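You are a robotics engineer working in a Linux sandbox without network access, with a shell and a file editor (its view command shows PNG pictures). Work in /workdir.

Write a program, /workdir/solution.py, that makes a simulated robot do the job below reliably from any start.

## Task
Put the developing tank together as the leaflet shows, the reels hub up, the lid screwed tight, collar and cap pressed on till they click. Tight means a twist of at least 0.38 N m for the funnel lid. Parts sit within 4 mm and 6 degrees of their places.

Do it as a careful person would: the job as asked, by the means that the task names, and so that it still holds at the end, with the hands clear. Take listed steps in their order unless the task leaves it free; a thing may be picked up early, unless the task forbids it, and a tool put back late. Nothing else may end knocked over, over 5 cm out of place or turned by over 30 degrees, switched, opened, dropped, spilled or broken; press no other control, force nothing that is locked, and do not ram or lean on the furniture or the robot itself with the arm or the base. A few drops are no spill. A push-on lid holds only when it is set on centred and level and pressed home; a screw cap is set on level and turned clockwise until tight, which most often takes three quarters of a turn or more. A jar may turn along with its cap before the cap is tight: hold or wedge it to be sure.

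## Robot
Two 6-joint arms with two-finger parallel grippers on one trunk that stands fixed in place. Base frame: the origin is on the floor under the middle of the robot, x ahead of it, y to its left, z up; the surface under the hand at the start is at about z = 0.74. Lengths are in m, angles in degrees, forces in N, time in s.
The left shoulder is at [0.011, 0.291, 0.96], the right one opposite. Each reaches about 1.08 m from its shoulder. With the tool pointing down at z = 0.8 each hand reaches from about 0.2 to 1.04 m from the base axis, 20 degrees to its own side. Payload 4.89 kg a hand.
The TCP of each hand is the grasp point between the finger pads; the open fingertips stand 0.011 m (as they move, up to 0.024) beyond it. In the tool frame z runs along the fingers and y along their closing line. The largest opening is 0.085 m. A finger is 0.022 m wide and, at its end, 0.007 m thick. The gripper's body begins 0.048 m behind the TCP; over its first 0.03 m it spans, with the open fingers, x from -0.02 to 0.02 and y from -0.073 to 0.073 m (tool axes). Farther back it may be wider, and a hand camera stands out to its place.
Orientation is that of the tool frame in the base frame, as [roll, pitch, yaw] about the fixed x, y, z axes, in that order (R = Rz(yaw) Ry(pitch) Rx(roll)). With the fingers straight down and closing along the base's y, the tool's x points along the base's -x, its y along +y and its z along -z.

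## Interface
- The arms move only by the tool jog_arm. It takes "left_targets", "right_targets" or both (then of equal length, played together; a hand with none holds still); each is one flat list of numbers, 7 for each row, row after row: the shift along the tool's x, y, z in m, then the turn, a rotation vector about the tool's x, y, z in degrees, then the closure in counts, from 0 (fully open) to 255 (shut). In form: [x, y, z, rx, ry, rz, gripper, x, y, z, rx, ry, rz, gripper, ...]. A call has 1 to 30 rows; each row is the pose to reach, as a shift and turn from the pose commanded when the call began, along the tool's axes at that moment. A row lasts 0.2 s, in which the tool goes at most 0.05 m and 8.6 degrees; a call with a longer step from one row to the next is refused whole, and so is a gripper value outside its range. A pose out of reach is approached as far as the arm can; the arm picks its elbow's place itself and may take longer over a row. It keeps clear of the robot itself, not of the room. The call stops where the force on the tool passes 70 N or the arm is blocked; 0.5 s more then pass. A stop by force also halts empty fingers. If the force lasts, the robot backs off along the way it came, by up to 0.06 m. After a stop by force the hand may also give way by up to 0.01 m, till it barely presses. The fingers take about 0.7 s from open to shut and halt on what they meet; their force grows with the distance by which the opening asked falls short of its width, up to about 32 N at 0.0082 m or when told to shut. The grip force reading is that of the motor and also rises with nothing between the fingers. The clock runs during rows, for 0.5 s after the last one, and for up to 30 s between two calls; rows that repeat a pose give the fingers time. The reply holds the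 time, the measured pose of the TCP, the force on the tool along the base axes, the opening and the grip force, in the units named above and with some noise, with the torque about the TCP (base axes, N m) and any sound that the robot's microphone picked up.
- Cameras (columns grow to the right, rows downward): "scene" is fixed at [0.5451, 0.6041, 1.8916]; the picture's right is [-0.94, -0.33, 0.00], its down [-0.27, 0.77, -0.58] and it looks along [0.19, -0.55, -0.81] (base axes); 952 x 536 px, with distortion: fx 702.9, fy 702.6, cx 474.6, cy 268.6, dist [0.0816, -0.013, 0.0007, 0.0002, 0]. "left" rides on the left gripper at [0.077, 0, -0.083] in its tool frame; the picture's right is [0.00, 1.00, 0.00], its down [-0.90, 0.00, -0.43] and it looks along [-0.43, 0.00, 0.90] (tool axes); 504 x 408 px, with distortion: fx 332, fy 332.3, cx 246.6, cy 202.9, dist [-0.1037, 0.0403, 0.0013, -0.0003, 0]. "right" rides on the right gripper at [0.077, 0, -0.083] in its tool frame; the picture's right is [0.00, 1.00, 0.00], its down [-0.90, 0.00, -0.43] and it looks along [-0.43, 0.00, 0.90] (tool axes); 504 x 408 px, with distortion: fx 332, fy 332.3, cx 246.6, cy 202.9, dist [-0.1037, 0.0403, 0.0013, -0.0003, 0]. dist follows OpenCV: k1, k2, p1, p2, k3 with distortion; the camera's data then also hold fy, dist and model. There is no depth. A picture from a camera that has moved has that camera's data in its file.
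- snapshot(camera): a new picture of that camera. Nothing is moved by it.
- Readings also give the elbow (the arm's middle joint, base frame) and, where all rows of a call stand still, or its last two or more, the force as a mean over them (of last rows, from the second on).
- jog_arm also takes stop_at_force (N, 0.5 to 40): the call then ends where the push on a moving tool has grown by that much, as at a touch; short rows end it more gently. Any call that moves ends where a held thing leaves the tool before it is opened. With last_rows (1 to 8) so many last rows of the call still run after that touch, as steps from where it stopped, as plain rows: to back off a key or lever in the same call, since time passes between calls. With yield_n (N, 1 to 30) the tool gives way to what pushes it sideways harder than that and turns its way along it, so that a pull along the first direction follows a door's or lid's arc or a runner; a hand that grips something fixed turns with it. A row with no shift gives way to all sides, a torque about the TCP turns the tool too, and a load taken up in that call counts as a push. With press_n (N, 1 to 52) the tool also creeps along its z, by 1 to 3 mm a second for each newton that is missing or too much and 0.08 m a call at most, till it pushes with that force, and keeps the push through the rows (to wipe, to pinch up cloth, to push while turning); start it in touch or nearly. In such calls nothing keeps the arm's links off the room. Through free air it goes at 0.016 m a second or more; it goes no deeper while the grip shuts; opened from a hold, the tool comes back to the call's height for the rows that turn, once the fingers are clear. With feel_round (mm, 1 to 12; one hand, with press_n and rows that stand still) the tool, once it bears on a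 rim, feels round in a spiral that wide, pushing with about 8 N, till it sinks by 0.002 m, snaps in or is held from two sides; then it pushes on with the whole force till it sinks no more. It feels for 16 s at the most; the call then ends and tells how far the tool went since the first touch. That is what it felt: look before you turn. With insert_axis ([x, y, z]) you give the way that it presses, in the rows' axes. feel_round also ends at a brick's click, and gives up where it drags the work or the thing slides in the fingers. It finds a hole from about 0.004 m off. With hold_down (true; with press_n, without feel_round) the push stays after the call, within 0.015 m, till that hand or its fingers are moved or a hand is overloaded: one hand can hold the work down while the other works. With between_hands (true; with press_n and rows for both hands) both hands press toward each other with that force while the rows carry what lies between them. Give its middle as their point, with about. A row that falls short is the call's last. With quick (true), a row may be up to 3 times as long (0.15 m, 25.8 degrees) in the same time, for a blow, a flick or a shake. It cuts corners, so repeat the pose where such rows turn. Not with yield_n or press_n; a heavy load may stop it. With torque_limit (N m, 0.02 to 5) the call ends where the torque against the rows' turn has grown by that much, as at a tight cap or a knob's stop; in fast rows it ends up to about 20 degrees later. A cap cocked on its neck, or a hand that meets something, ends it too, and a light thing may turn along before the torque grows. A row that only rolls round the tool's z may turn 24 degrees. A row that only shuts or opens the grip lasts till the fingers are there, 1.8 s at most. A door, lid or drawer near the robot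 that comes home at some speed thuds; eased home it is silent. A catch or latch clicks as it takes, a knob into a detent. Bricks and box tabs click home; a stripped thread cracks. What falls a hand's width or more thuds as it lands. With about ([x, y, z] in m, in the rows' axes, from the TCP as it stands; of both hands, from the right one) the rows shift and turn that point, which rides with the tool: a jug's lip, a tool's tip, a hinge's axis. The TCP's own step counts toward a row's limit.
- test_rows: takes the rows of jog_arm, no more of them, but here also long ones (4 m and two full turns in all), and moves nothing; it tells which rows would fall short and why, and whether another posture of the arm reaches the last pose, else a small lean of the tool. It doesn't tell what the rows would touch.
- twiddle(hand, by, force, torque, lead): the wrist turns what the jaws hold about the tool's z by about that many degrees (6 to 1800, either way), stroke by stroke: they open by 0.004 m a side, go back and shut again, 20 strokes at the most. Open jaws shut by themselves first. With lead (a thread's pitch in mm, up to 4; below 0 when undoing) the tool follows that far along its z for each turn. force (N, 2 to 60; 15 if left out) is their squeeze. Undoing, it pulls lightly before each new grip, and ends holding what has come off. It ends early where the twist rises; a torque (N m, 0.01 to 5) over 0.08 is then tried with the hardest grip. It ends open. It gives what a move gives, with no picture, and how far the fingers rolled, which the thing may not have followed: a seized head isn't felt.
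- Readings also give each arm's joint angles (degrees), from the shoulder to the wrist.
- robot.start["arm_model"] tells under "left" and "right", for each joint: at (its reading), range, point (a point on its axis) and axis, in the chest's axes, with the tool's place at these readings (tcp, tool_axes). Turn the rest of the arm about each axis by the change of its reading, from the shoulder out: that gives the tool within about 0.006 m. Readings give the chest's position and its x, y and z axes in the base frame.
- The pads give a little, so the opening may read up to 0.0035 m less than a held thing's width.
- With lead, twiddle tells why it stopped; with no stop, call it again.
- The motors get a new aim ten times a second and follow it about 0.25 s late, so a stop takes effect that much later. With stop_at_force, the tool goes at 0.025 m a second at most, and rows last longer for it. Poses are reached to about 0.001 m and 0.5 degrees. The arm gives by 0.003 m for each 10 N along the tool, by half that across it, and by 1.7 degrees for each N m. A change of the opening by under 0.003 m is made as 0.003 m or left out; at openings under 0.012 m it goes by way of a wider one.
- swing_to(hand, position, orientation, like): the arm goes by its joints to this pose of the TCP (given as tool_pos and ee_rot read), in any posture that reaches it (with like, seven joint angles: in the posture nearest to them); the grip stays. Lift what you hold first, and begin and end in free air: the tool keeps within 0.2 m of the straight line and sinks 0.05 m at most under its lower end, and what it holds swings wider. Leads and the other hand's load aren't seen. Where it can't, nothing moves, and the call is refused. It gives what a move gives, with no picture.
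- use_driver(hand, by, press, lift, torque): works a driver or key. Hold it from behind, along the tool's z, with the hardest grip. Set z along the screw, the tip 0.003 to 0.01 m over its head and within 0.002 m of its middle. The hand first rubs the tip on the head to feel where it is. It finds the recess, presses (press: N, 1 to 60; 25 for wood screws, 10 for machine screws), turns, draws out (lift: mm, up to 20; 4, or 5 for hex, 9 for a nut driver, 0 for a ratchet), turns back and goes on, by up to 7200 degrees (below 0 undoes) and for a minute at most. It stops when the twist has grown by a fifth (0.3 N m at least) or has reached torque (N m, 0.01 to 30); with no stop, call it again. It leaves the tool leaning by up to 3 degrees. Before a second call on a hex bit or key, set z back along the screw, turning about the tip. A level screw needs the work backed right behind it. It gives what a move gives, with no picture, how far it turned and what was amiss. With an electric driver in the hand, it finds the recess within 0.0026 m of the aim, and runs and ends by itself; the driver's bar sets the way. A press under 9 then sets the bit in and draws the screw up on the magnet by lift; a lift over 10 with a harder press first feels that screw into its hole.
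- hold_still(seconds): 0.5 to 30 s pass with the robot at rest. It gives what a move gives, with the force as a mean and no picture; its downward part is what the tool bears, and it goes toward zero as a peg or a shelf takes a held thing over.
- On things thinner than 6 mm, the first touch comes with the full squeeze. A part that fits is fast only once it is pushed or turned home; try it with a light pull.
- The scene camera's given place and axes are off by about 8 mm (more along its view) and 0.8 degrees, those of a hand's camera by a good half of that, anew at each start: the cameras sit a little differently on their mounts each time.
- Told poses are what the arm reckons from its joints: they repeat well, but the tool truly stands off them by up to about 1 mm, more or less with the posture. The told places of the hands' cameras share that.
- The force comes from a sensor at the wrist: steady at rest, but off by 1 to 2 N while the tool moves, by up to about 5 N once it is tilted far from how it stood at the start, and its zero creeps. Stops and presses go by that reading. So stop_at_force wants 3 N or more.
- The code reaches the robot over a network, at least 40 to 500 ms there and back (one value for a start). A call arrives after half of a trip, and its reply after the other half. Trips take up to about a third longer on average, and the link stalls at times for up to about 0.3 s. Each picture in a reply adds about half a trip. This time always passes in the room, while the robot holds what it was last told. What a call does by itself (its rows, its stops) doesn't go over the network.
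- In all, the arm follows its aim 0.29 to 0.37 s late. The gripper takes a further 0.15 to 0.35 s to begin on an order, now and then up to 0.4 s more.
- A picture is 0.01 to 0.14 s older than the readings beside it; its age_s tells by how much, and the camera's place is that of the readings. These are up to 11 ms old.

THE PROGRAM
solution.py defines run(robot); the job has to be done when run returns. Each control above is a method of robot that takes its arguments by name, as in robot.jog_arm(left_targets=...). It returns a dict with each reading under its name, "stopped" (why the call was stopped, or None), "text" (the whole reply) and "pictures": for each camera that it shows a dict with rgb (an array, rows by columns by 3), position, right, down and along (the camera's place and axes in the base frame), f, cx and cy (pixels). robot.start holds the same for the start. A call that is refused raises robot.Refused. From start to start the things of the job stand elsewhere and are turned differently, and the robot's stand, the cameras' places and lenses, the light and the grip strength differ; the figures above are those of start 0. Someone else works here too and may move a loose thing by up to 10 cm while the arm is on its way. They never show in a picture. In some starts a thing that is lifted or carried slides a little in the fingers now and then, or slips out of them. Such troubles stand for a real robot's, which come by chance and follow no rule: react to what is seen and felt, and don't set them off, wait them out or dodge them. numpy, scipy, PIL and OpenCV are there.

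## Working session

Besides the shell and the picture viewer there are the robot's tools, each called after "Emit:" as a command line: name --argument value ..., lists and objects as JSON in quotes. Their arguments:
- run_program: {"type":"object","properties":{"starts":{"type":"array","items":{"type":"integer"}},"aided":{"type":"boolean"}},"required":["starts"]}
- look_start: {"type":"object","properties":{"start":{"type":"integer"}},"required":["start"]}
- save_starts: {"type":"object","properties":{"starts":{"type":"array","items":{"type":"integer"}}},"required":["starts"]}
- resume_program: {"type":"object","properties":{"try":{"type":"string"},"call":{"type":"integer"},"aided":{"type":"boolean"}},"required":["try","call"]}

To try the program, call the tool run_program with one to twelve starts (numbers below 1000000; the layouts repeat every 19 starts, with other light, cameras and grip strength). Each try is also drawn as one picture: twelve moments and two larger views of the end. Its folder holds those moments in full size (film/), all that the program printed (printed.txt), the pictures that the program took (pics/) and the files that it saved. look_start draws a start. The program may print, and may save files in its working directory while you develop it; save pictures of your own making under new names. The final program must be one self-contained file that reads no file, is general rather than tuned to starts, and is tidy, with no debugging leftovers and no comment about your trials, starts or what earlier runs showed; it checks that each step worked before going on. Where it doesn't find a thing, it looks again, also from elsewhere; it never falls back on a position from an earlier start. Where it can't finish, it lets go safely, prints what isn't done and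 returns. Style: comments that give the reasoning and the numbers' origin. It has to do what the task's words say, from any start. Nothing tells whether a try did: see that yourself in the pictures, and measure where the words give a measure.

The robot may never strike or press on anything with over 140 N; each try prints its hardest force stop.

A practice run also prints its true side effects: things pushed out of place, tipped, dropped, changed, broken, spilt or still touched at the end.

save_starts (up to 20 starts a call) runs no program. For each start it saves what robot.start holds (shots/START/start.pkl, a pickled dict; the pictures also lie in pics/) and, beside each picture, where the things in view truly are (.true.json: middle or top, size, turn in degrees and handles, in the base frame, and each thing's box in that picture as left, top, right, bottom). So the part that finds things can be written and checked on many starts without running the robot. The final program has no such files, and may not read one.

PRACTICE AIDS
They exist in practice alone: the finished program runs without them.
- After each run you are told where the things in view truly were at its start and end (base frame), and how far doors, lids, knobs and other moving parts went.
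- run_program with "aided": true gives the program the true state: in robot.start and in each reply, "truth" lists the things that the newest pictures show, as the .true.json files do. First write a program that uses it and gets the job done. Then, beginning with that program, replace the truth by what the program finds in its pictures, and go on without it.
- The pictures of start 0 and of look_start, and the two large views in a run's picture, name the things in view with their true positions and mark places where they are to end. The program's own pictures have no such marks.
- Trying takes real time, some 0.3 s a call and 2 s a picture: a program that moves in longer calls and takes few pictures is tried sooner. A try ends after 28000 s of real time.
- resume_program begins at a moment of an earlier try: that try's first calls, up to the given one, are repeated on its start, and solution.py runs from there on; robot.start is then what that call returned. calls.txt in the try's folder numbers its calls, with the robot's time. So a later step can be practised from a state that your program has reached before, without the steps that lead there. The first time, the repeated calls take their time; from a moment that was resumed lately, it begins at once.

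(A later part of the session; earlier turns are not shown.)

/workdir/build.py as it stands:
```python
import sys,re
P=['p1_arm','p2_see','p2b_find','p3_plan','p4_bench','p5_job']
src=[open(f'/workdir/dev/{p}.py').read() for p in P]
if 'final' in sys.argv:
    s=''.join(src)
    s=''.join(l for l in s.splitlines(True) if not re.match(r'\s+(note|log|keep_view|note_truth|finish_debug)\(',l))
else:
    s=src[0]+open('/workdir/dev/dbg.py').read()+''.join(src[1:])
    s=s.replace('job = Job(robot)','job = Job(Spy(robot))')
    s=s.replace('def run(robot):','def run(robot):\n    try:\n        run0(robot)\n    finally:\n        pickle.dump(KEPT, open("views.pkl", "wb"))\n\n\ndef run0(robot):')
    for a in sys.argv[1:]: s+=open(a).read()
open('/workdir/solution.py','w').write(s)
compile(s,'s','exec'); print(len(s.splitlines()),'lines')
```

```bash
cd /workdir; cat dev/p2_see.py
```

```text
# ------------------------------------------------------------------------------ the parts

class Shape:
    """A part as a stack of tubes (outer radius, inner radius, foot, top) on one axis.
    colour names the picture channel in which it stands out from the table; rings are further
    round edges (radius, height, channel, +1 if the channel is higher inside, -1 if outside,
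    0 for a thin line)."""

    def __init__(self, tubes, colour, discs, rings=(), outline=None, fins=()):
        self.tubes = np.array(tubes, float)
        self.colour, self.rings = colour, rings
        self.outline = self.tubes if outline is None else np.array(outline, float)
        self.radius, self.height = self.tubes[:, 0].max(), self.tubes[:, 3].max()
        self.discs = discs
        self.bulk = [(outer, top + 0.002) for outer, _, _, top in tubes] + list(fins)


# The sizes are those of the edges as the cameras see them, so below any chamfer.  The tank's
# glossy wall mirrors the table near its foot, where its outline is therefore left out.
SHAPES = {
    "tank": Shape([(0.0519, 0.049, 0, 0.1433), (0.0519, 0, 0, 0.004)], "dark", [(0.052, 0.143), (0.052, 0.03)],
                  outline=[(0.0519, 0, 0.06, 0.1433)], fins=[(0.077, 0.125)]),
    "column": Shape([(0.0278, 0, 0.001, 0.004), (0.0123, 0, 0, 0.131)], "dark", [(0.028, 0.003), (0.012, 0.1)],
                    [(0.0085, 0.134, "deep", 1)]),
    "reel": Shape([(0.046, 0.013, 0, 0.003), (0.042, 0.013, 0, 0.04), (0.046, 0.013, 0.038, 0.0414),
                   (0.017, 0.013, 0, 0.053)], "slits", [(0.044, 0.0415)],
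                  [(0.013, 0.053, "dark", 1)] + [(r, 0.0415, "dark", 0) for r in (0.023, 0.029, 0.035, 0.041)],
                  outline=[]),
    "collar": Shape([(0.0187, 0.0133, 0, 0.0124)], "yellow", [(0.019, 0.008)]),
    "lid": Shape([(0.0563, 0, 0, 0.0145), (0.024, 0, 0, 0.0437)], "red", [(0.056, 0.01)],
                 [(0.0203, 0.044, "dark", 1)]),
    "rod": Shape([(0.0054, 0, 0.001, 0.045), (0.0096, 0, 0.045, 0.0645)], "grey", [(0.0096, 0.063)]),
    "cap": Shape([(0.028, 0, 0, 0.0127)], "dark", [(0.028, 0.008)]),
}


class Part:
    """Where a part is believed to be: the middle of its foot, and its axis."""

    def __init__(self, kind, p, axis=UP):
        self.kind, self.shape = kind, SHAPES[kind]
        self.p, self.axis = np.array(p, float), np.array(axis, float)

    def moved(self, p, R):
        """A copy, turned by R and then shifted by p."""
        return Part(self.kind, p + R @ self.p, R @ self.axis)

    def frame(self):
        x = unit(np.cross([0.0, 1.0, 0.0] if abs(self.axis[1]) < 0.9 else UP, self.axis))
        return np.column_stack([x, np.cross(self.axis, x), self.axis])

    def blocks(self, points, eye, first=1e-4, shrink=0.0003):
        """Which sight lines from the points to the eye pass through this part.  With first
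        below 0 the lines go on behind the points."""
        F = self.frame()
        a, d = (points - self.p) @ F, (eye - points) @ F
        dz = np.where(np.abs(d[:, 2]) < 1e-9, 1e-9, d[:, 2])
        nearest = -(a[:, :2] * d[:, :2]).sum(1) / np.maximum((d[:, :2] ** 2).sum(1), 1e-12)
        hit = np.zeros(len(points), bool)
        for outer, inner, foot, top in self.shape.tubes:
            t = np.sort([(foot + shrink - a[:, 2]) / dz, (top - shrink - a[:, 2]) / dz], axis=0)
            t0, t1 = np.maximum(t[0], first), np.minimum(t[1], 1.0)
            r0, r1, least = (np.linalg.norm(a[:, :2] + d[:, :2] * s[:, None], axis=1)
                             for s in (t0, t1, np.clip(nearest, t0, t1)))
            hit |= (t0 < t1) & (least < outer - shrink) & (np.maximum(r0, r1) > inner + shrink * (inner > 0))
        return hit


# ---------------------------------------------------------------------------- the pictures

def finger_boxes(opening):
    """Boxes (half width in x, from y, to y, from z, to z) round one finger's pad, its carrier and
    its links, in the tool's axes."""
    y, tip = opening / 2, tip_length(opening)
    return [(0.011, y, y + 0.0075, tip - 0.038, tip),
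            (0.007, y, y + 0.014, tip - 0.045, tip - 0.008),
            (0.014, y - 0.002, y + 0.02, tip - 0.075, tip - 0.040),
            (0.014, y + 0.004, y + 0.04, tip - 0.085, tip - 0.048)]


class View:
    """A hand camera's picture.  mount is that camera's correction (turn, shift in its own axes),
    shared by all its views and refined in place."""

    def __init__(self, picture, arm):
        self.mount, self.opening, self.tool_p, self.tool_R = arm.mount, arm.opening, arm.p, arm.R
        self.told_p, self.told_R = arm.p + arm.R @ arm.camera_at, arm.R @ arm.camera_axes
        self.focal = np.array([picture["f"], picture.get("fy", picture["f"])])
        self.middle = np.array([picture["cx"], picture["cy"]])
        self.dist = np.array(picture.get("dist", np.zeros(5)), float)
        rgb = cv2.GaussianBlur(picture["rgb"].astype(np.float32), (0, 0), 0.7)
        self.size = np.array(rgb.shape[1::-1])
        # The table is the brightest large thing in every view: it serves as the white card.
        grey = rgb.mean(2)
        rgb /= np.median(rgb[grey >= np.percentile(grey, 75)], axis=0)
        self.rgb, grey = rgb, rgb.mean(2)
        red, green, blue = np.moveaxis(rgb, 2, 0)
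        # Each channel is scaled so that a clear edge in it is a step of about 1 or more.
        self.channels = {"dark": -grey / 0.25, "deep": -np.log(grey + 0.03) / 0.4,
                         "red": (red - green) / 0.2, "yellow": (green - blue) / 0.2,
                         "grey": (blue - 2 * red) / 0.15}
        slits = cv2.morphologyEx(grey, cv2.MORPH_BLACKHAT, np.ones((5, 5), np.uint8))
        # How surely a pixel has each part's colour, from 0 to 1.
        light = grey + 0.05
        tints = {"dark": (0.5 - rgb.max(2)) / 0.2, "red": ((red - green) / light - 0.4) / 0.3,
                 "yellow": ((green - blue) / light - 0.35) / 0.2,
                 "grey": np.minimum.reduce([((blue - red) / light - 0.01) / 0.04, (0.85 - grey) / 0.1, (grey - 0.2) / 0.1]),
                 "slits": (cv2.GaussianBlur(slits, (0, 0), 2.0) - 0.008) / 0.02}
        self.tints = {name: np.clip(tint, 0, 1) for name, tint in tints.items()}
        # Bare table is light, plain and without colour; shadows dim it to about 0.6.
        colour = np.ptp(rgb, axis=2) / light
        self.bare = ((grey > 0.55) & (colour < 0.12) & (self.tints["slits"] < 0.5)).astype(np.float32)
        self.taken = ((grey < 0.4) | (colour > 0.2)).astype(np.float32)
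        self.free = self.unmasked()

    def camera(self, mount=None):
        mount = self.mount if mount is None else mount
        return self.told_p + self.told_R @ mount[3:], self.told_R @ turn(mount[:3])

    def project(self, points, mount=None):
        eye, R = self.camera(mount)
        c = (points - eye) @ R
        x, y = np.moveaxis(c[..., :2] / np.maximum(c[..., 2:], 1e-3), -1, 0)
        k1, k2, p1, p2, k3 = self.dist
        rr = np.minimum(x * x + y * y, 2.0)
        k = 1 + rr * (k1 + rr * (k2 + rr * k3))
        return self.middle + self.focal * np.stack([x * k + 2 * p1 * x * y + p2 * (rr + 2 * x * x),
                                                    y * k + 2 * p2 * x * y + p1 * (rr + 2 * y * y)], -1)

    def shows(self, part):
        uv = self.project(part.p + part.axis * part.shape.height / 2)
        return bool((uv > -20).all() and (uv < self.size + 20).all())

    def paint(self, mask, points, value):
        hull = cv2.convexHull(np.clip(self.project(points), -3000, 3000).astype(np.int32))
        cv2.fillConvexPoly(mask, hull, value)

    def unmasked(self):
        """1 where the hand's own fingers don't stand in the picture.  The margin allows for the
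        camera's mount: 20 pixels before it is calibrated, 5 after."""
        mask = np.ones(self.size[::-1], np.uint8)
        for half, y0, y1, z0, z1 in finger_boxes(self.opening):
            for side in (1, -1):
                box = np.array([(x, side * y, z) for x in (-half, half) for y in (y0, y1) for z in (z0, z1)])
                self.paint(mask, self.tool_p + box @ self.tool_R.T, 0)
        margin = 5 if self.mount.any() else 20
        return cv2.erode(mask, cv2.getStructuringElement(cv2.MORPH_ELLIPSE, (2 * margin + 1,) * 2)).astype(np.float32)

    def uncovered(self, parts):
        """Like free, but also without these parts."""
        mask, ring = self.free.copy(), np.linspace(0, 2 * np.pi, 24, endpoint=False)
        for part in parts:
            for radius, top in part.shape.bulk:
                local = [((radius + 0.004) * np.cos(a), (radius + 0.004) * np.sin(a), z) for a in ring for z in (0, top)]
                self.paint(mask, part.p + np.array(local) @ part.frame().T, 0)
        return mask


def sample(image, uv):
    """Values of an image at any array of pixel places; 0 outside it."""
    flat = uv.reshape(-1, uv.shape[-2], 2).astype(np.float32)
    return cv2.remap(image, flat, None, cv2.INTER_LINEAR).reshape(uv.shape[:-1])


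class Edges:
    """The points of a part's outline and rings that a view can show, with their pixels and the
    outward normals in the picture."""

    def __init__(self, part, view, others=(), count=72, rings=None, outline=True):
        eye, F, shape = view.camera()[0], part.frame(), part.shape
        angle = (np.arange(count) + 0.5) * 2 * np.pi / count
        out = np.column_stack([np.cos(angle), np.sin(angle), np.zeros(count)])
        along = np.cross(UP, out)
        rows = []       # points, tangents, outward, channel, sign, whether an outline
        for outer, inner, foot, top in shape.outline if outline else ():
            for z in (foot, top):
                rows.append((outer * out + z * UP, along, out, shape.colour, 1, True))
                if inner:
                    rows.append((inner * out + z * UP, along, out, shape.colour, -1, True))
            e = (eye - part.p) @ F
            if np.hypot(e[0], e[1]) > outer:
                lean = np.hypot(e[0], e[1]) / np.linalg.norm(e)
                n = int(np.clip(count * lean * (top - foot) / (2 * np.pi * shape.radius), 1, count / 2))
                for a in np.arctan2(e[1], e[0]) + np.array([1, -1]) * np.arccos(outer / np.hypot(e[0], e[1])):
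                    side = np.tile([np.cos(a), np.sin(a), 0.0], (n, 1))
                    heights = foot + (top - foot) * (np.arange(n) + 0.5) / n
                    rows.append((outer * side + np.outer(heights, UP), np.tile(UP, (n, 1)), side, shape.colour, 1, True))
        for radius, z, channel, sign in shape.rings if rings is None else rings:
            rows.append((radius * out + z * UP, along, out, channel, sign, False))
        local, tangent, outward = (np.concatenate([r[i] for r in rows]) for i in range(3))
        channel, sign, rim = (np.concatenate([[r[i]] * len(r[0]) for r in rows]) for i in range(3, 6))
        points = part.p + local @ F.T
        keep = ~part.blocks(points, eye)
        keep &= ~(rim & part.blocks(points, eye, first=-2.0))
        self.total = max(keep.sum(), 1)
        for other in others:
            keep &= ~other.blocks(points, eye)
        points = points[keep]
        self.local, self.channel, self.sign = local[keep], channel[keep], sign[keep]
        self.uv = view.project(points)
        t = unit(view.project(points + 1e-4 * tangent[keep] @ F.T) - self.uv)
        normal = np.column_stack([t[:, 1], -t[:, 0]])
        away = view.project(points + 1e-4 * outward[keep] @ F.T) - self.uv
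        self.normal = normal * np.where((normal * away).sum(1) < 0, -1, 1)[:, None]
        self.per_metre = view.focal[0] / np.linalg.norm(eye - part.p - part.axis * shape.height / 2)

    def response(self, view, uv, width):
        """How clearly each edge shows at the pixels uv (..., points, 2), judged from the picture
        width pixels to either side, and whether the picture shows these places at all."""
        value = np.zeros(uv.shape[:-1], np.float32)
        for name in np.unique(self.channel):
            image = view.channels[name]
            edge, line = (self.channel == name) & (self.sign != 0), (self.channel == name) & (self.sign == 0)
            if edge.any():
                at, step = uv[..., edge, :], width * self.normal[edge]
                value[..., edge] = self.sign[edge] * (sample(image, at - step) - sample(image, at + step))
            if line.any():
                # The reels' slits are 1.5 mm wide.
                at, step = uv[..., line, :], max(1.5, 0.0018 * self.per_metre) * self.normal[line]
                value[..., line] = 2 * sample(image, at) - sample(image, at - step) - sample(image, at + step)
        inside = ((uv >= width + 2) & (uv < view.size - width - 3)).all(-1)
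        return value, inside & (sample(view.free, uv) > 0.99)


class Sighting:
    """A part's edges as found in one view.  The model is first slid over the picture by up to
    `slide` pixels; then each point takes the best edge within `window` pixels along its normal."""

    def __init__(self, part, view, others=(), slide=0, window=3.0, **features):
        self.part, self.view = part, view
        edges = Edges(part, view, others, **features)
        uv = edges.uv
        self.shown = self.share = 0.0
        self.local, self.uv, self.normal = np.zeros((0, 3)), np.zeros((0, 2)), np.zeros((0, 2))
        if len(uv) < 8:
            return
        if slide:
            pace = max(1.0, slide / 20)
            shifts = np.mgrid[-slide:slide + 0.1:pace, -slide:slide + 0.1:pace].reshape(2, -1).T
            value, valid = edges.response(view, uv + shifts[:, None], max(1.5, pace))
            uv = uv + shifts[np.argmax((np.tanh(value) * valid).sum(1))]
        steps = np.arange(-window - 0.5, window + 0.6, 0.5)
        value, valid = edges.response(view, uv + steps[:, None, None] * edges.normal, 1.0)
        valid = valid.all(0)
        best, each = np.argmax(value[1:-1], axis=0) + 1, np.arange(len(uv))
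        before, peak, after = value[best - 1, each], value[best, each], value[best + 1, each]
        found = valid & (peak > 0.3) & (peak >= before) & (peak >= after)
        offset = steps[best] + 0.25 * (before - after) / np.minimum(before - 2 * peak + after, -1e-6)
        self.local, self.normal = edges.local[found], edges.normal[found]
        self.uv = (uv + offset[:, None] * edges.normal)[found]
        self.shown = valid.sum() / edges.total
        self.share = found.sum() / max(valid.sum(), 1)

    def misses(self, part=None, mount=None):
        """Pixels by which the found edges lie off the model."""
        part = part or self.part
        return ((self.view.project(part.p + self.local @ part.frame().T, mount) - self.uv) * self.normal).sum(1)

    def quality(self):
        """The share of the visible edges that were found within a pixel of the model."""
        return self.share * np.mean(np.abs(self.misses()) < 1.0) if len(self.uv) else 0.0
```

```bash
cd /workdir; cat dev/p2b_find.py dev/p3_plan.py
```

```text
# ----------------------------------------------------------------------- fitting and finding

LEVEL = np.eye(3)[:2]
PITCH = 0.004
GRID = np.stack(np.meshgrid(np.arange(0.56, 1.22, PITCH), np.arange(-0.66, 0.66, PITCH), indexing="ij"), -1)


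def grid_at(z):
    return np.dstack([GRID, np.full(GRID.shape[:2], z)])


def adjust(part, sightings, shifts=LEVEL, turns=()):
    """Shift the part along these directions, and turn it about these axes through its top, till
    the model meets the edges found.  Edges over half a pixel off count less and less."""
    if sum(len(s.uv) for s in sightings) < 8:
        return
    top, axis, n = part.p + part.shape.height * part.axis, part.axis, len(shifts)

    def misses(x):
        part.axis = turn(x[n:] @ np.array(turns) * 20) @ axis if len(turns) else axis
        part.p = top + x[:n] @ np.array(shifts) - part.shape.height * part.axis
        return np.concatenate([s.misses(part) for s in sightings] + [x / 0.01])

    misses(least_squares(misses, np.zeros(n + len(turns)), loss="cauchy", f_scale=0.5, x_scale=1e-3).x)


def sight(part, view, others=(), within=0.004, shifts=LEVEL, turns=(), **features):
    """Fit a copy of the part to one view, from up to `within` metres off."""
    trial = Part(part.kind, part.p, part.axis)
    pixels = within * view.focal[0] / np.linalg.norm(view.camera()[0] - part.p - part.shape.height * part.axis)
    for slide, window in ((pixels, 3.0), (0, 2.0)):
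        seen = Sighting(trial, view, others, slide, window, **features)
        adjust(trial, [seen], shifts, turns)
    return seen


def confirm(part, views, others, within):
    """The sightings that bear out a part at about this place, and their weight less that of the
    views which should show it and don't.  A true part has some 70 % of its edges in place, the
    best chance match about 35 %.  A camera not yet calibrated may be off in height, too."""
    seen = [sight(part, v, others, within, LEVEL if v.mount.any() else np.eye(3)) for v in views if v.shows(part)]
    good = [s for s in seen if s.shown > 0.25 and s.quality() > 0.5]
    return good, sum(s.shown * (s.quality() - 0.5) * (1.0 if s in good else 0.3) for s in seen)


def disc(radius):
    reach = int(np.ceil(radius / PITCH))
    cells = np.clip(radius / PITCH + 0.5 - np.hypot(*np.mgrid[-reach:reach + 1, -reach:reach + 1]), 0, 1)
    return cells.astype(np.float32)


def likely_places(kind, views, slack, foot):
    """Score every place on the table.  A part's top and foot are level discs, so each picture is
    laid onto these heights, where they must be filled with the part's colour, while a band round
    the top is largely free of it.  slack allows for cameras that disagree."""
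    shape = SHAPES[kind]
    total, weight = np.zeros(GRID.shape[:2]), np.full(GRID.shape[:2], 0.5)
    for view in views:
        fills, shown = [], []
        for radius, z in shape.discs:
            uv = view.project(grid_at(foot + z))
            free = sample(view.free, uv)
            coloured = sample(view.tints[shape.colour], uv) * free
            inner = disc(radius - 0.001)
            band = disc(radius + 0.014) - np.pad(disc(radius + 0.002), 3)
            (fill, seen), (beside, _) = ((cv2.filter2D(coloured, -1, k) / (cv2.filter2D(free, -1, k) + 0.05 * k.sum()),
                                          cv2.filter2D(free, -1, k) / k.sum()) for k in (inner, band))
            fills.append(fill - 0.7 * beside)
            shown.append(seen)
        seen = np.clip(2 * np.min(shown, axis=0) - 0.7, 0, 1)
        score = np.clip(np.min(fills, axis=0), 0, 1) * seen
        total += cv2.dilate(score, (disc(slack) > 0.5).astype(np.uint8))
        weight += seen
    return cv2.GaussianBlur(total / weight, (0, 0), 1.0)


def find(kind, views, others, slack=0.002, near=None, foot=TABLE):
    """The part of this kind that the views bear out best, with its sightings, or None.  The other
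    parts' places are left out; near limits the search to 13 cm round a place."""
    score = likely_places(kind, views, slack, foot)
    for other in others if foot == TABLE else ():
        score[np.linalg.norm(GRID - other.p[:2], axis=2) < 0.8 * (other.shape.radius + SHAPES[kind].radius)] = 0
    if near is not None:
        score[np.linalg.norm(GRID - near[:2], axis=2) > 0.13] = 0
    best, least, floor = None, 0.1, max(0.08, 0.4 * score.max())
    for _ in range(4):
        if score.max() < floor:
            break
        place = GRID[np.unravel_index(score.argmax(), score.shape)]
        score[np.linalg.norm(GRID - place, axis=2) < 0.01 + SHAPES[kind].radius / 2] = 0
        part = Part(kind, [*place, foot])
        good, weight = confirm(part, views, others, 2 * slack + 0.005)
        if good and weight > least:
            part.p[:2] = np.median([s.part.p[:2] for s in good], axis=0)
            adjust(part, good)
            best, least = (part, good), weight
    return best


def calibrate(found, mounts):
    """Solve for the cameras' mounts and the parts' places together (found: parts with their
    sightings).  The mounts are known to about 0.6 degrees and 5 mm."""
    def misses(x):
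        for mount, value in zip(mounts, x.reshape(-1)[:6 * len(mounts)].reshape(-1, 6)):
            mount[:] = value
        for (part, _), place in zip(found, x[6 * len(mounts):].reshape(-1, 2)):
            part.p[:2] = place
        prior = [mount / np.repeat([0.01, 0.005], 3) for mount in mounts]
        return np.concatenate([s.misses(part) for part, seen in found for s in seen] + prior)

    start = np.concatenate(list(mounts) + [part.p[:2] for part, _ in found])
    misses(least_squares(misses, start, loss="soft_l1", f_scale=0.5, x_scale=1e-3, max_nfev=20).x)


# -------------------------------------------------------------------------------- planning

class Grip:
    """How a part is held: the width that the fingers then read, the height of their tips over the
    part's foot, the opening to come with, and how far beside the part's axis they close."""

    def __init__(self, width, tip, opening, aside=0.0):
        self.width, self.tip, self.opening, self.aside = width, tip, opening, aside

    def pose(self, part, yaw, pitch):
        """A leaning finger (22 mm wide) keeps its low corner at the tips' height, near the axis."""
        R, lean = tool_axes(yaw, pitch), abs(np.sin(np.radians(pitch)))
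        tips = part.p + UP * (self.tip + (0.011 - 0.008 * lean) * lean) - 0.008 * lean * np.sign(pitch) * R[:, 0]
        return pose(tips - tip_length(self.width) * R[:, 2] + self.aside * R[:, 1], yaw, pitch)

    def hover(self, part, yaw, pitch):
        """The pose to look from and to come from: the tips 35 mm short of the part's top."""
        back = part.shape.height - self.tip + 0.035
        return self.pose(part, yaw, pitch) - np.r_[back * tool_axes(yaw, pitch)[:, 2], 0, 0]


GRIPS = {
    "tank": Grip(0.004, 0.124, 0.03, aside=0.0504),     # by its wall
    "column": Grip(0.025, 0.108, 0.05),
    "reel": Grip(0.034, 0.044, 0.06),                   # by its hub, just over the flange
    "collar": Grip(0.0365, 0.003, 0.06),
    "lid": Grip(0.0477, 0.018, 0.075),                  # by its neck
    "rod": Grip(0.019, 0.051, 0.045),                   # by its head
    "cap": Grip(0.056, 0.004, 0.085),
}

# Balls (x, y, z, radius; tool axes) round the gripper's body, the wrist and the camera.
HAND = np.array([(0, 0, -0.09, 0.042), (0, 0, -0.13, 0.045), (0, 0, -0.18, 0.05), (0, 0, -0.24, 0.065),
                 (0.08, 0, -0.097, 0.033), (0.05, 0, -0.13, 0.03)])
CLUTTER_TOP = TABLE + 0.033     # what isn't a part is taken to be as high as the rod's holder


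def finger_balls(opening):
    y, tip = opening / 2, tip_length(opening)
    return np.array([(0, side * out, z, radius) for side in (1, -1) for out, z, radius in
                     ((y + 0.002, tip - 0.01, 0.012), (y + 0.005, tip - 0.03, 0.013),
                      (y + 0.012, tip - 0.055, 0.02), (0.035 + y / 3, -0.063, 0.025))])


def gap_to_columns(balls, columns):
    """The least gap between balls (x, y, z, radius) and upright cylinders (x, y, radius, top)."""
    if not len(columns):
        return 1.0
    flat = np.linalg.norm(balls[:, None, :2] - columns[:, :2], axis=2) - columns[:, 2]
    return (np.hypot(np.maximum(flat, 0), np.maximum(balls[:, 2:3] - columns[:, 3], 0)) - balls[:, 3:]).min()


def columns_of(parts):
    return np.array([(*p.p[:2], radius, p.p[2] + top) for p in parts for radius, top in p.shape.bulk]).reshape(-1, 4)


def cell(xy):
    return tuple(np.clip(np.round((xy - GRID[0, 0]) / PITCH).astype(int), 0, np.array(GRID.shape[:2]) - 1).T)


def distance_to(mask):
    return PITCH * cv2.distanceTransform((~mask).astype(np.uint8), cv2.DIST_L2, 5)


class Room:
    """The obstacles as they are known now.  target is the part to be gripped or set down: only
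    the fingers may come near it."""

    def __init__(self, parts, ground, target=None):
        self.columns = columns_of([p for p in parts if p is not target])
        self.target = columns_of([target] if target else [])
        self.clutter, self.ground = distance_to(ground < 0), ground
        # The leaflet leans back behind the parts; nothing of the arm goes farther out than they do.
        self.back = max([1.03] + [p.p[0] + p.shape.radius for p in parts if p is target])

    def gap(self, arm, q, opening, load=None):
        """The least gap between the arm at a pose, with what it holds, and anything else."""
        R = tool_axes(q[3], q[4])
        fingers, hand = (np.c_[q[:3] + b[:, :3] @ R.T, b[:, 3]] for b in (finger_balls(opening), HAND))
        elbow, end, wrist, _ = arm.links(q)[0]
        forearm = [(*(end + share * (elbow - end)), 0.06) for share in (0, 0.2, 0.4, 0.7)]
        body = np.vstack([hand, (*wrist, 0.065), forearm])
        balls = np.vstack([fingers, body])
        over_clutter = np.hypot(self.clutter[cell(balls[:, :2])], np.maximum(balls[:, 2] - CLUTTER_TOP, 0))
        behind = self.back + 0.45 * (balls[:, 2] - TABLE) - balls[:, 0]
        gaps = [gap_to_columns(balls, self.columns), gap_to_columns(body, self.target),
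                (np.minimum(over_clutter, behind) - balls[:, 3]).min(), (body[:, 2] - body[:, 3]).min() - TABLE]
        if load:
            foot, radius = q[:3] + R @ load.p, load.shape.bulk[-1][0] if load.kind == "tank" else load.shape.radius
            gaps.append(gap_to_columns(np.array([[*foot, 0]]), self.columns + [0, 0, radius, 0]))
        return min(gaps)

    def grasps(self, arm, part, grip, pitches):
        """The ways (cost, yaw, pitch) in which an arm can grip or set down a part, best first:
        little lean, then up to 25 mm of room."""
        ways = []
        for pitch in pitches:
            for yaw in np.arange(-210, 211, 15):
                poses = grip.pose(part, yaw, pitch), grip.hover(part, yaw, pitch)
                if all(arm.reaches(q) for q in (*poses, poses[0] + [0, 0, 0.03, 0, 0])):
                    gap = min(self.gap(arm, q, grip.opening) for q in poses)
                    if gap > 0.003:
                        ways.append((abs(pitch) / 50 - 30 * min(gap, 0.025) + abs(yaw) / 2000, yaw, pitch))
        return sorted(ways)

    def route(self, arm, goal):
        """A path that goes up, across and down, as low as leaves 15 mm of room on the way across.
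        Where a pose is out of reach, it is drawn in towards the arm's base."""
        start = np.r_[arm.aim[0], arm.level()]
        opening = max(arm.opening, FULL_OPEN * (1 - arm.closure / 255))
        # Across, the tips or the load stay over the low parts (66 mm), wherever these may be.
        hanging = -(arm.R @ arm.load.p)[2] if arm.load else 0.03
        far = np.linalg.norm(goal[:2] - start[:2]) > 0.02 or np.abs(goal[3:] - start[3:]).max() > 5
        lowest = max(start[2], goal[2], TABLE + 0.08 + hanging if far else 0)
        for height in np.arange(lowest, 1.2, 0.015):
            corners = [start, pose((*start[:2], height), *start[3:]), pose((*goal[:2], height), *goal[3:]), goal]
            legs = [[self.within_reach(arm, q) for q in between(a, b, 0.02, 3.7)] for a, b in zip(corners, corners[1:])]
            gaps = [min([self.gap(arm, q, opening, arm.load) for q in leg], default=1) for leg in legs]
            ends = [min(self.gap(arm, q, opening, arm.load), 0.004) - 0.001 for q in (start, goal)]
            if gaps[0] >= ends[0] and gaps[1] >= (0.015 if far else min(ends)) and gaps[2] >= ends[1]:
                return [q for leg in legs for q in (leg[::-2][::-1])]
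        return None

    @staticmethod
    def within_reach(arm, q):
        inward = np.r_[0.003 * unit((arm.base - q[:3]) * [1, 1, 0]), 0, 0]
        while arm.links(q)[1] > 0.992:
            q = q + inward
        return q

    def spots(self, part):
        """Places on bare table where a part would stand at least 20 mm from anything else, with
        that gap."""
        radius = max(r for r, _ in part.shape.bulk)
        gap = distance_to(self.ground <= 0) + 0.01
        for x, y, r, _ in self.columns:
            gap = np.minimum(gap, np.linalg.norm(GRID - (x, y), axis=2) - r)
        places, gap = GRID[::3, ::3], gap[::3, ::3] - radius
        good = (gap > 0.02) & (places[..., 0] + radius < 1.0)
        return places[good], gap[good]
```

```bash
cd /workdir; cat dev/p4_bench.py dev/p5_job.py
```

```text
# ------------------------------------------------------------- looking, moving, picking up

class Setback(Exception):
    """Something went wrong that another attempt may mend."""


class GiveUp(Exception):
    """The job can't be finished."""


KINDS = ("lid", "reel", "reel", "collar", "tank", "column", "cap", "rod")    # the plainest to see first
# Poses for the left arm, mirrored for the right: straight down over the table's front, and leaning
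# out over its back.  Their yaws differ widely, which is what tells a camera's mount.
SURVEY = [(0.68, 0.42, 1.10, 0, 0), (0.92, 0.40, 1.07, 150, -25), (0.88, 0.10, 1.07, 135, -25),
          (0.68, 0.12, 1.10, 0, 0), (0.80, 0.25, 1.00, -90, 0)]
SECOND_LOOK = [(0.70, 0.50, 0.98, -30, 0), (0.95, 0.48, 0.99, 170, -25), (0.95, 0.22, 0.99, 150, -25),
               (0.90, 0.02, 0.99, 135, -25), (0.72, 0.02, 0.98, 30, 0), (0.72, 0.27, 0.98, 0, 0)]
PARKED = (0.55, 0.55, 1.10, 0, 0)
MIRROR = np.array([1, -1, 1, -1, 1])
TOUCH = 5.0     # N; the wrist's reading is off by up to 2 N while it moves


class Bench:
    """What is known of the table, and how the arms move things about on it."""

    def __init__(self, robot):
        self.robot = robot
        self.arms = [Arm(robot, side) for side in ("left", "right")]
        self.busy = list(self.arms)     # the arms that are not parked
        self.loose = []                 # parts that stand on the table, the tank among them
        self.fitted = []                # parts that are in or on the tank
        self.ground = np.zeros(GRID.shape[:2], int)     # 1 bare, -1 taken by something else, 0 not seen

    @property
    def tank(self):
        return next(p for p in self.loose if p.kind == "tank")

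    def room(self, target=None):
        if target and target.kind == "tank":
            return Room(self.loose, self.ground, target)
        return Room(self.loose + self.fitted, self.ground, target)

    def sided(self, arm, q):
        return np.array(q, float) * (1 if arm.side == "left" else MIRROR)

    def park(self, arm):
        if arm in self.busy:
            self.move(arm, self.sided(arm, PARKED))
            self.busy.remove(arm)

    def travel(self, arm, goal, target=None):
        """Bring an arm to a pose; only one arm is over the table at a time."""
        for other in self.arms:
            if other is not arm:
                self.park(other)
        self.busy = [arm]
        self.move(arm, goal, target)

    def move(self, arm, goal, target=None):
        path = self.room(target).route(arm, goal) or self.room().route(arm, goal)
        if path is None:
            raise Setback("no free way for the arm")
        if not arm.follow(path or [goal]):
            raise Setback("the arm was stopped: " + arm.stopped)

    def look(self, arm):
        view = View(arm.picture(), arm)
        keep_view(view, arm)
        if arm.load:
            self.watch_load(arm, view)
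            view.free = view.uncovered([arm.load.moved(arm.p, arm.R)])
        return view

    def watch_load(self, arm, view):
        """Check that the load still sits in the fingers as it did."""
        held = arm.load.moved(arm.p, arm.R)
        seen = sight(held, view, within=0.002)
        full = sight(held, view, within=0.008, shifts=np.eye(3), turns=[arm.R[:, 1]])
        note('load', held.kind, arm.opening, arm.R.T @ (seen.part.p - held.p) * 1e3, round(seen.shown, 2), round(seen.quality(), 2), 'full', arm.R.T @ (full.part.p - held.p) * 1e3, np.degrees(arm.R.T @ (full.part.axis - held.axis)), round(full.quality(), 2), truth_error(held))

    def note_ground(self, view):
        """Keep what a view shows of the table between the parts.  A place is taken if something
        shows both at its foot and at the clutter's height."""
        shown = view.uncovered(self.loose + self.fitted)
        foot, top = (view.project(grid_at(z)) for z in (TABLE, CLUTTER_TOP - 0.006))
        self.ground[sample(view.bare * shown, foot) > 0.9] = 1
        self.ground[np.minimum(sample(view.taken * shown, foot), sample(view.taken * shown, top)) > 0.9] = -1

    def settle_ground(self, part):
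        self.ground[np.linalg.norm(GRID - part.p[:2], axis=2) < max(r for r, _ in part.shape.bulk) + 0.004] = 1

    def survey(self):
        """Find all parts, and calibrate both hand cameras on them."""
        views = self.tour(SURVEY)
        mounts = [arm.mount for arm in self.arms]
        found = []
        for kind in KINDS[:5]:
            hit = find(kind, views, [part for part, _ in found], slack=0.008)
            found += [hit] if hit else []
        if not found:
            raise Setback("no part was found on the table")
        calibrate(found, mounts)
        for view in views:
            view.free = view.unmasked()
        self.loose = [part for part, _ in found]
        self.complete(views)
        calibrate([(p, confirm(p, views, self.besides(p), 0.003)[0]) for p in self.loose], mounts)
        for view in views:
            self.note_ground(view)
        for part in self.loose:
            self.settle_ground(part)

    def tour(self, poses):
        views = []
        for arm in self.arms:
            for q in poses:
                self.travel(arm, self.sided(arm, q))
                views.append(self.look(arm))
        return views

    def besides(self, part):
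        return [p for p in self.loose + self.fitted if p is not part]

    def missing(self):
        kinds = list(KINDS)
        for part in self.loose + self.fitted + [arm.load for arm in self.arms if arm.load]:
            kinds.remove(part.kind)
        return kinds

    def complete(self, views):
        """Find the parts whose places aren't known: in these views, else from nearer by."""
        for again in (False, True):
            if again and self.missing():
                views += self.tour(SECOND_LOOK)
            for kind in self.missing():
                hit = find(kind, views, self.besides(None))
                self.loose += [hit[0]] if hit else []
        if self.missing():
            raise Setback("not found: " + ", ".join(self.missing()))

    def spot(self, arm, part):
        """Look at a part from close by, correct its place and return the view."""
        view = self.look(arm)
        mark = self.mark(part)
        seen = sight(mark, view, self.besides(mark), 0.006)
        note('spot', mark.kind, (seen.part.p - mark.p) * 1e3, round(seen.shown, 2), round(seen.quality(), 2), truth_error(seen.part))
        if seen.shown < 0.2 or seen.quality() < 0.5:
            self.refind(arm, part, view)
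            raise Setback("the " + part.kind + " wasn't where it had been")
        self.shift_part(part, part.p + seen.part.p - mark.p)
        self.note_ground(view)
        return view

    def mark(self, part):
        """What a part is seen by: itself, but the tank by its lid once that is on."""
        return next((p for p in self.fitted if p.kind == "lid" and part.kind == "tank"), part)

    def refind(self, arm, part, view):
        """Look for a part that has left its place: near it first, then everywhere."""
        mark = self.mark(part)
        others = [p for p in self.besides(part) if part.kind != "tank" or p in self.loose]
        self.travel(arm, Room.within_reach(arm, arm.pose + np.r_[-0.14 * arm.R[:, 2], 0, 0]))
        views = [view, self.look(arm)]
        hit = find(mark.kind, views, others, near=part.p, foot=mark.p[2])
        for poses in (SURVEY, SECOND_LOOK):
            if not hit:
                views = self.tour(poses)
                hit = find(mark.kind, views, others, foot=mark.p[2])
        if not hit:
            raise GiveUp("the " + part.kind + " can't be found")
        note('refound', part.kind, (hit[0].p - mark.p) * 1e3, truth_error(hit[0]))
        self.shift_part(part, part.p + hit[0].p - mark.p)
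        for seen in views:
            self.note_ground(seen)
        self.settle_ground(part)

    def shift_part(self, part, p):
        """Note a part's new place; what is fitted goes along with the tank."""
        for other in self.fitted if part.kind == "tank" else ():
            other.p = other.p + p - part.p
        part.p = np.array(p)

    def pick(self, arm, part, grip, yaw, pitch):
        """Grip a part that stands on the table, and measure how it sits in the fingers."""
        arm.closure = counts(grip.opening)
        self.travel(arm, grip.hover(part, yaw, pitch))
        self.spot(arm, part)
        path = [grip.hover(part, yaw, pitch), grip.pose(part, yaw, pitch)]
        if not arm.follow(path, stop_at_force=TOUCH) and np.linalg.norm(arm.p - path[1][:3]) > 0.003:
            arm.follow(path[:1])
            raise Setback("the fingers met something on the way to the " + part.kind)
        arm.grip(0)
        # The fingers centre the part along their closing line.
        across = arm.R[:, 1]
        self.shift_part(part, part.p + across * (across @ (arm.p - part.p) - grip.aside) * [1, 1, 0])
        seen = sight(part, self.look(arm), self.besides(part))
        note('gripped', part.kind, arm.opening, (seen.part.p - part.p) * 1e3, round(seen.shown, 2), round(seen.quality(), 2), truth_error(seen.part))
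        if abs(arm.opening - grip.width) > 0.003 or seen.quality() < 0.4:
            arm.grip(grip.opening)
            arm.follow(path[:1])
            raise Setback("the " + part.kind + " wasn't gripped well")
        self.shift_part(part, seen.part.p)
        self.loose.remove(part)
        arm.load, arm.hold = part.moved(-arm.R.T @ arm.p, arm.R.T), grip
        arm.follow([np.r_[arm.aim[0], yaw, pitch] + [0, 0, 0.02, 0, 0]])

    def carrying(self, arm, foot, yaw):
        """The pose that puts the load's foot at this place."""
        pitch = arm.level()[1]
        return pose(foot - tool_axes(yaw, pitch) @ arm.load.p, yaw, pitch)

    def lower(self, arm, foot, touches):
        """Lower the load till its foot is at this height or it meets something, and return the
        foot's height.  A stop takes 0.25 s, so the last 6 mm to where it may touch go at 10 mm/s."""
        hanging = -(arm.R @ arm.load.p)[2]
        heights, z = [], arm.p[2] - hanging
        while z > foot:
            slow = [touch + 0.006 for touch in touches if touch - 0.004 < z]
            z = max(foot, z - 0.002 if any(z <= begin + 1e-6 for begin in slow) else max([z - 0.04] + slow))
            heights.append(z)
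        arm.follow([np.r_[arm.aim[0][:2], z + hanging, arm.level()] for z in heights], stop_at_force=TOUCH - 1)
        return arm.p[2] - hanging

    def let_go(self, arm, opening):
        """Open the fingers and return the part as it then stands."""
        part = arm.load.moved(arm.p, arm.R)
        part.axis, arm.load = UP, None
        arm.grip(opening)
        return part

    def set_down(self, arm, place, yaw):
        """Stand the load on the table."""
        grip = arm.hold
        self.travel(arm, self.carrying(arm, np.r_[place, TABLE + 0.02], yaw))
        height = self.lower(arm, TABLE - 0.004, [TABLE])
        note('set down', height - TABLE)
        if height > TABLE + 0.006:
            raise Setback("something is in the way on the table")
        part = self.let_go(arm, grip.opening)
        part.p[2] = TABLE
        self.loose.append(part)
        arm.follow([grip.hover(part, *arm.level())])
        return part

    def relay(self, part, suits, worth):
        """Move a part to the best free place that suits (worth rates places), leaning the hand as
        little as it takes to reach both."""
        room, grip = self.room(part), GRIPS[part.kind]
        places, gaps = room.spots(part)
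        places = places[np.argsort(-worth(places) - 3 * np.minimum(gaps, 0.04))]
        for lean in (0, 10, 20, 30, 40):
            ways = [(*way, i) for i, arm in enumerate(self.arms) for way in room.grasps(arm, part, grip, {lean, -lean})[:1]]
            for _, yaw, pitch, i in sorted(ways):
                arm = self.arms[i]
                near = places[np.linalg.norm(places - arm.base[:2], axis=1) < 0.9 + 0.004 * lean]
                for place in near[:60]:
                    there = Part(part.kind, [*place, TABLE])
                    after = Room([p for p in self.besides(part) if part.kind != "tank" or p in self.loose] + [there], self.ground, there)
                    downs = after.grasps(arm, there, grip, [pitch]) if suits(there, after) else []
                    if downs:
                        note('relay', part.kind, arm.side, yaw, pitch, place)
                        self.pick(arm, part, grip, yaw, pitch)
                        self.set_down(arm, place, min(downs, key=lambda way: way[0] + abs(way[1] - yaw) / 600)[1])
                        return
        raise GiveUp("the " + part.kind + " is out of reach")


# ---------------------------------------------------------------------------------- the job

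class Step:
    """One step of the leaflet.  All heights are those of the part's foot over the table: seat is
    where it ends, release where the fingers let go, and touches where it may first meet something,
    the highest first.  opening frees the part without touching the tank."""

    def __init__(self, kind, seat, release, touches, opening):
        self.kind, self.seat, self.release, self.touches, self.opening = kind, seat, release, touches, opening
        self.grip = GRIPS[kind]
        self.hover = touches[0] + 0.012


# The gripper's links would meet the tank's rim before the first reel is down, and the fingers
# don't fit into the lid's neck with the rod: these two slide the rest of the way, guided.
STEPS = [Step("column", 0.004, 0.004, [0.146, 0.012, 0.004], 0.04),
         Step("reel", 0.008, 0.060, [0.146, 0.138], 0.043),
         Step("reel", 0.062, 0.062, [0.146, 0.138, 0.062], 0.043),
         Step("collar", 0.116, 0.118, [0.146, 0.138, 0.118], 0.046),
         Step("lid", 0.132, 0.135, [0.146, 0.135], 0.07),
         Step("rod", 0.105, 0.126, [0.176, 0.15, 0.14], 0.03),
         Step("cap", 0.164, 0.1655, [0.176, 0.1655], 0.075)]
TIGHT = 0.52    # N m: a third over the 0.38 asked, and under the 0.7 at which the fingers slip
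HOLD_DOWN = 50  # N: so pressed, the tank holds on the table up to about 0.65 N m
GIVE = 0.0003   # m by which the arm gives for each N along the tool


class Job(Bench):

    def serves(self, arm, step, place):
        """Whether an arm reaches over a tank at this place with the step's part upright."""
        height = TABLE + step.hover + step.grip.tip + tip_length(step.grip.width)
        return arm.links(pose((*place[:2], height), 0))[1] <= 0.988

    def fetch(self, step):
        """Get the step's part upright into a hand that reaches the tank, and return that arm."""
        if not any(self.serves(arm, step, self.tank.p) for arm in self.arms):
            start = self.tank.p[:2]
            self.relay(self.tank, lambda there, _: any(self.serves(arm, STEPS[0], there.p + [0.008, 0, 0]) for arm in self.arms),
                       lambda places: -3 * np.linalg.norm(places - start, axis=1))
        arms = [arm for arm in self.arms if self.serves(arm, step, self.tank.p)]

        def ways(part, room):
            return [(cost - 0.2 * (arm in self.busy), yaw, arm, part)
                    for arm in arms for cost, yaw, _ in room.grasps(arm, part, step.grip, [0])[:1]]

        for _ in range(2):
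            parts = [p for p in self.loose if p.kind == step.kind]
            direct = [way for part in parts for way in ways(part, self.room(part))]
            if direct:
                _, yaw, arm, part = min(direct, key=lambda way: way[0])
                self.pick(arm, part, step.grip, yaw, 0)
                return arm
            part = min(parts, key=lambda p: np.linalg.norm(p.p - self.tank.p))

            def worth(places):
                reach = np.min([np.linalg.norm(places - arm.base[:2], axis=1) for arm in arms], axis=0)
                return -0.3 * np.linalg.norm(places - part.p[:2], axis=1) - 10 * np.maximum(reach - 0.87, 0)

            self.relay(part, ways, worth)
        raise Setback("no hand reaches both the " + step.kind + " and the tank")

    def aim_at_tank(self, arm, step):
        """Look past the load at the tank, and return the pose that holds it over its place."""
        plane = arm.pose[3] - arm.links(arm.pose)[2]
        # The lid is set on with the wrist wound back, so that its whole range is left for screwing.
        yaw = self.yaw_for(arm, 160 if step.kind == "lid" else np.clip(arm.pose[3] - plane, -150, 150))
        over = self.carrying(arm, self.tank.p + UP * step.hover, yaw)
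        R = tool_axes(yaw, 0)
        aside = {"reel": 0.085, "lid": 0.1, "collar": 0.055, "cap": 0.055}.get(step.kind, 0)
        looks = [over + np.r_[side * aside * R[:, 1] - 0.2 * aside * R[:, 0] + 0.15 * aside * UP, 0, 0] for side in (1, -1)]
        self.travel(arm, Room.within_reach(arm, min(looks, key=lambda q: arm.links(q)[1])))
        view = self.spot(arm, self.tank)
        centre = self.tank.p
        if step.kind in ("reel", "collar"):
            column = self.fitted[0]
            seen = sight(column, view, self.besides(column), outline=False)
            note('column top', (seen.part.p - column.p) * 1e3, (seen.part.p - self.tank.p) * 1e3, round(seen.shown, 2), round(seen.quality(), 2))
            if seen.shown > 0.5 and seen.quality() > 0.5:
                column.p = seen.part.p
            centre = column.p
        return self.carrying(arm, np.r_[centre[:2], TABLE + step.hover], yaw)

    def yaw_for(self, arm, roll):
        """The yaw over the tank at which the wrist's last joint stands at this angle."""
        return roll - arm.links(pose((*self.tank.p[:2], 0.95), 0))[2]

    def insert(self, arm, step):
        over = self.aim_at_tank(arm, step)
        if not arm.reaches(over):
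            raise Setback("the tank is out of this arm's reach")
        arm.follow([np.r_[over[:2], max(over[2], arm.p[2]), over[3:]], over], step=0.02)
        rest, arm.heard = (arm.force[2], arm.torque[2]), ""
        slides = step.release > step.seat + 0.005
        foot = self.lower(arm, TABLE + step.release - (0 if slides else 0.003), TABLE + np.array(step.touches[step.kind in ("column", "collar"):]))
        note('lowered', step.kind, round(foot - TABLE, 4), step.release, arm.force)
        if foot > TABLE + step.release + 0.0025:
            arm.shift(over[2])
            raise Setback("the " + step.kind + " caught on the way in")
        if step.kind == "lid":
            self.screw(arm, rest)
        self.ease(arm, rest)
        part = self.let_go(arm, step.opening)
        part.p[2] = TABLE + step.seat
        self.fitted.append(part)
        if step.kind in ("collar", "cap"):
            self.press_home(arm, part, step, rest)
        self.inspect(arm, part, step)

    def ease(self, arm, rest):
        """Draw the hand up till it no longer presses."""
        for _ in range(4):
            if arm.force[2] - rest[0] < 3:
                return
            arm.shift(arm.aim[0][2] + GIVE * (arm.force[2] - rest[0] - 1))

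    def press_home(self, arm, part, step, rest):
        """Press a part on with the fingertips till it clicks; they straddle the column's top."""
        top = TABLE + step.release + part.shape.height + (0.003 if part.kind == "cap" else 0)
        if "snap" not in arm.heard:
            arm.shift(top + 0.004 + tip_length(0.029))
            arm.grip(0.029)
        for force in (35, 50):
            if "snap" in arm.heard:
                return
            arm.jog([arm.aim] * 8, press_n=force)
            note('pressed', part.kind, arm.p[2] - tip_length(0.029) - top, arm.heard)
            self.ease(arm, rest)
        if "snap" not in arm.heard:
            raise GiveUp("the " + part.kind + " didn't click")

    def screw(self, arm, rest):
        """Turn the lid clockwise about its own axis.  The hand presses the tank onto the table, so
        that it can't turn along: lightly while the thread takes, then hard."""
        def turn_by(angle, pace, force, limit):
            foot = arm.load.moved(*arm.aim).p
            angle = min(angle, arm.links(arm.pose)[2] + 168)
            path = [self.carrying(arm, foot, arm.pose[3] - a) for a in np.linspace(0, angle, int(angle / pace) + 2)[1:]]
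            arm.jog([(q[:3], tool_axes(q[3], 0)) for q in path], press_n=force, torque_limit=limit)
            return arm.torque[2] - rest[1]

        twist = turn_by(45, 7.5, 12, 0.2)
        for _ in range(16):
            if twist >= TIGHT - 0.04:
                note('tight', twist, arm.load.moved(arm.p, arm.R).p[2] - TABLE)
                return
            if arm.links(arm.pose)[2] < -160:
                self.regrip(arm, rest)
            # Past the seat the twist grows by 0.027 N m a degree, and a stop comes 0.3 s late.
            twist = turn_by(170, 6, HOLD_DOWN, 0.1) if twist < 0.15 else turn_by(25, 1, HOLD_DOWN, max(TIGHT - 0.04 - twist, 0.02))
        raise GiveUp("the lid didn't come tight")

    def regrip(self, arm, rest):
        """Let go of the lid, wind the wrist back and take it again."""
        self.ease(arm, rest)
        foot = arm.load.moved(arm.p, arm.R).p
        arm.grip(0.06)
        arm.follow([self.carrying(arm, foot + 0.003 * UP, yaw) for yaw in np.linspace(arm.pose[3], self.yaw_for(arm, 160), 45)])
        arm.grip(0)

    def inspect(self, arm, part, step):
        """Draw the hand out and check the part's seat in a picture."""
        arm.shift(max(arm.p[2], TABLE + 0.205, part.p[2] + part.shape.height + 0.06))
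        arm.closure = 0
        view = self.look(arm)
        tank = sight(self.tank, view, self.besides(self.tank))
        seen = sight(part, view, self.besides(part), outline=part.kind not in ("column", "rod"))
        full = sight(part, view, self.besides(part), shifts=np.eye(3), outline=part.kind not in ("column", "rod"))
        note('inspect', part.kind, 'tank', (tank.part.p - self.tank.p) * 1e3, round(tank.shown, 2), round(tank.quality(), 2), 'part', (seen.part.p - self.tank.p) * 1e3, round(seen.shown, 2), round(seen.quality(), 2), 'full', (full.part.p - part.p) * 1e3, round(full.quality(), 2))
        note_truth()
        if tank.shown > 0.3 and tank.quality() > 0.6:
            self.shift_part(self.tank, tank.part.p)
        if seen.shown > 0.3 and seen.quality() > 0.6:
            part.p = seen.part.p

    def recover(self):
        for arm in self.arms:
            if arm.load and abs(arm.opening - arm.hold.width) > 0.004:
                raise GiveUp("the " + arm.load.kind + " slipped out")

    def do(self, step):
        for _ in range(6):
            try:
                arm = next((arm for arm in self.arms if arm.load), None) or self.fetch(step)
                self.insert(arm, step)
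                return
            except Setback as trouble:
                print("Trying again:", trouble)
                note('SETBACK', trouble)
                self.recover()
        raise GiveUp("the " + step.kind + " could not be fitted")


def run(robot):
    job = Job(robot)
    try:
        job.survey()
        for step in STEPS:
            note('STEP', step.kind)
            job.do(step)
        print("The tank is put together.")
    except (GiveUp, Setback) as trouble:
        print("Not finished:", trouble)
    for arm in job.arms:
        job.park(arm)
    finish_debug(job)
```

```bash
cd /workdir; python3 build.py
```

```text
1188 lines
```

Emit:
run_program --starts '[8,0]' --aided true

```text
start 8: the program ran to its end; ended at 258 s after 111 calls; force stops 0; side effects: dt lid is still touched; picture: runs/015_start8/film.png
truly, at the start (base frame, m): developing tank middle [0.709, -0.057, 0.813], turned -87.0 degrees; centre column middle [0.912, 0.2, 0.807], turned 88.0 degrees; film reel middle [0.859, 0.402, 0.767], turned -164.0 degrees; film reel middle [0.871, 0.075, 0.767], turned 89.0 degrees; stirring rod middle [0.824, -0.223, 0.773], turned -169.0 degrees; reel collar middle [0.803, 0.297, 0.746], turned -38.0 degrees; funnel lid middle [0.912, -0.124, 0.762], turned 15.0 degrees; tank cap middle [0.665, 0.133, 0.748], turned -72.0 degrees; rod holder middle [0.77, -0.29, 0.755], turned -90.0 degrees
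truly, at the end (base frame, m): developing tank middle [0.553, -0.551, 1.001], turned -13.0 degrees; centre column middle [0.554, -0.55, 0.999], turned 142.0 degrees; film reel middle [0.554, -0.551, 1.017], turned -129.0 degrees; film reel middle [0.554, -0.55, 0.963], turned 152.0 degrees; stirring rod middle [0.824, -0.223, 0.773], turned -169.0 degrees; reel collar middle [0.554, -0.55, 1.051], turned 10.0 degrees; funnel lid middle [0.553, -0.551, 1.082], turned 15.0 degrees; tank cap middle [0.665, 0.133, 0.748], turned -72.0 degrees
Not finished: the lid didn't come tight

start 0: the program ran to its end; ended at 296 s after 148 calls; force stops 0; side effects: dt lid is still touched; picture: runs/015_start0/film.png
truly, at the start (base frame, m): developing tank middle [0.739, -0.211, 0.813], turned 2.0 degrees; centre column middle [0.999, -0.111, 0.807], turned -41.0 degrees; film reel middle [0.832, -0.001, 0.767], turned -129.0 degrees; film reel middle [0.791, 0.171, 0.767], turned 11.0 degrees; stirring rod middle [0.885, -0.162, 0.773], turned 125.0 degrees; reel collar middle [0.715, 0.027, 0.746], turned 151.0 degrees; funnel lid middle [0.973, -0.274, 0.762], turned 17.0 degrees; tank cap middle [0.695, -0.064, 0.748], turned -34.0 degrees; rod holder middle [0.77, -0.39, 0.755], turned -90.0 degrees
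truly, at the end (base frame, m): developing tank middle [0.75, -0.194, 0.813], turned 1.0 degrees; centre column middle [0.749, -0.194, 0.811], turned -55.0 degrees; film reel middle [0.749, -0.194, 0.829], turned -15.0 degrees; stirring rod middle [0.885, -0.162, 0.773], turned 125.0 degrees; reel collar middle [0.749, -0.194, 0.863], turned 140.0 degrees; funnel lid middle [0.549, -0.55, 1.073], turned 13.0 degrees; tank cap middle [0.695, -0.064, 0.748], turned -34.0 degrees; rod holder middle [0.77, -0.39, 0.755], turned -90.0 degrees
Trying again: the lid caught on the way in
Trying again: the tank wasn't where it had been
Trying again: the lid caught on the way in
Trying again: the lid caught on the way in
Trying again: the lid caught on the way in
Trying again: the tank wasn't where it had been
Not finished: the lid could not be fitted
```

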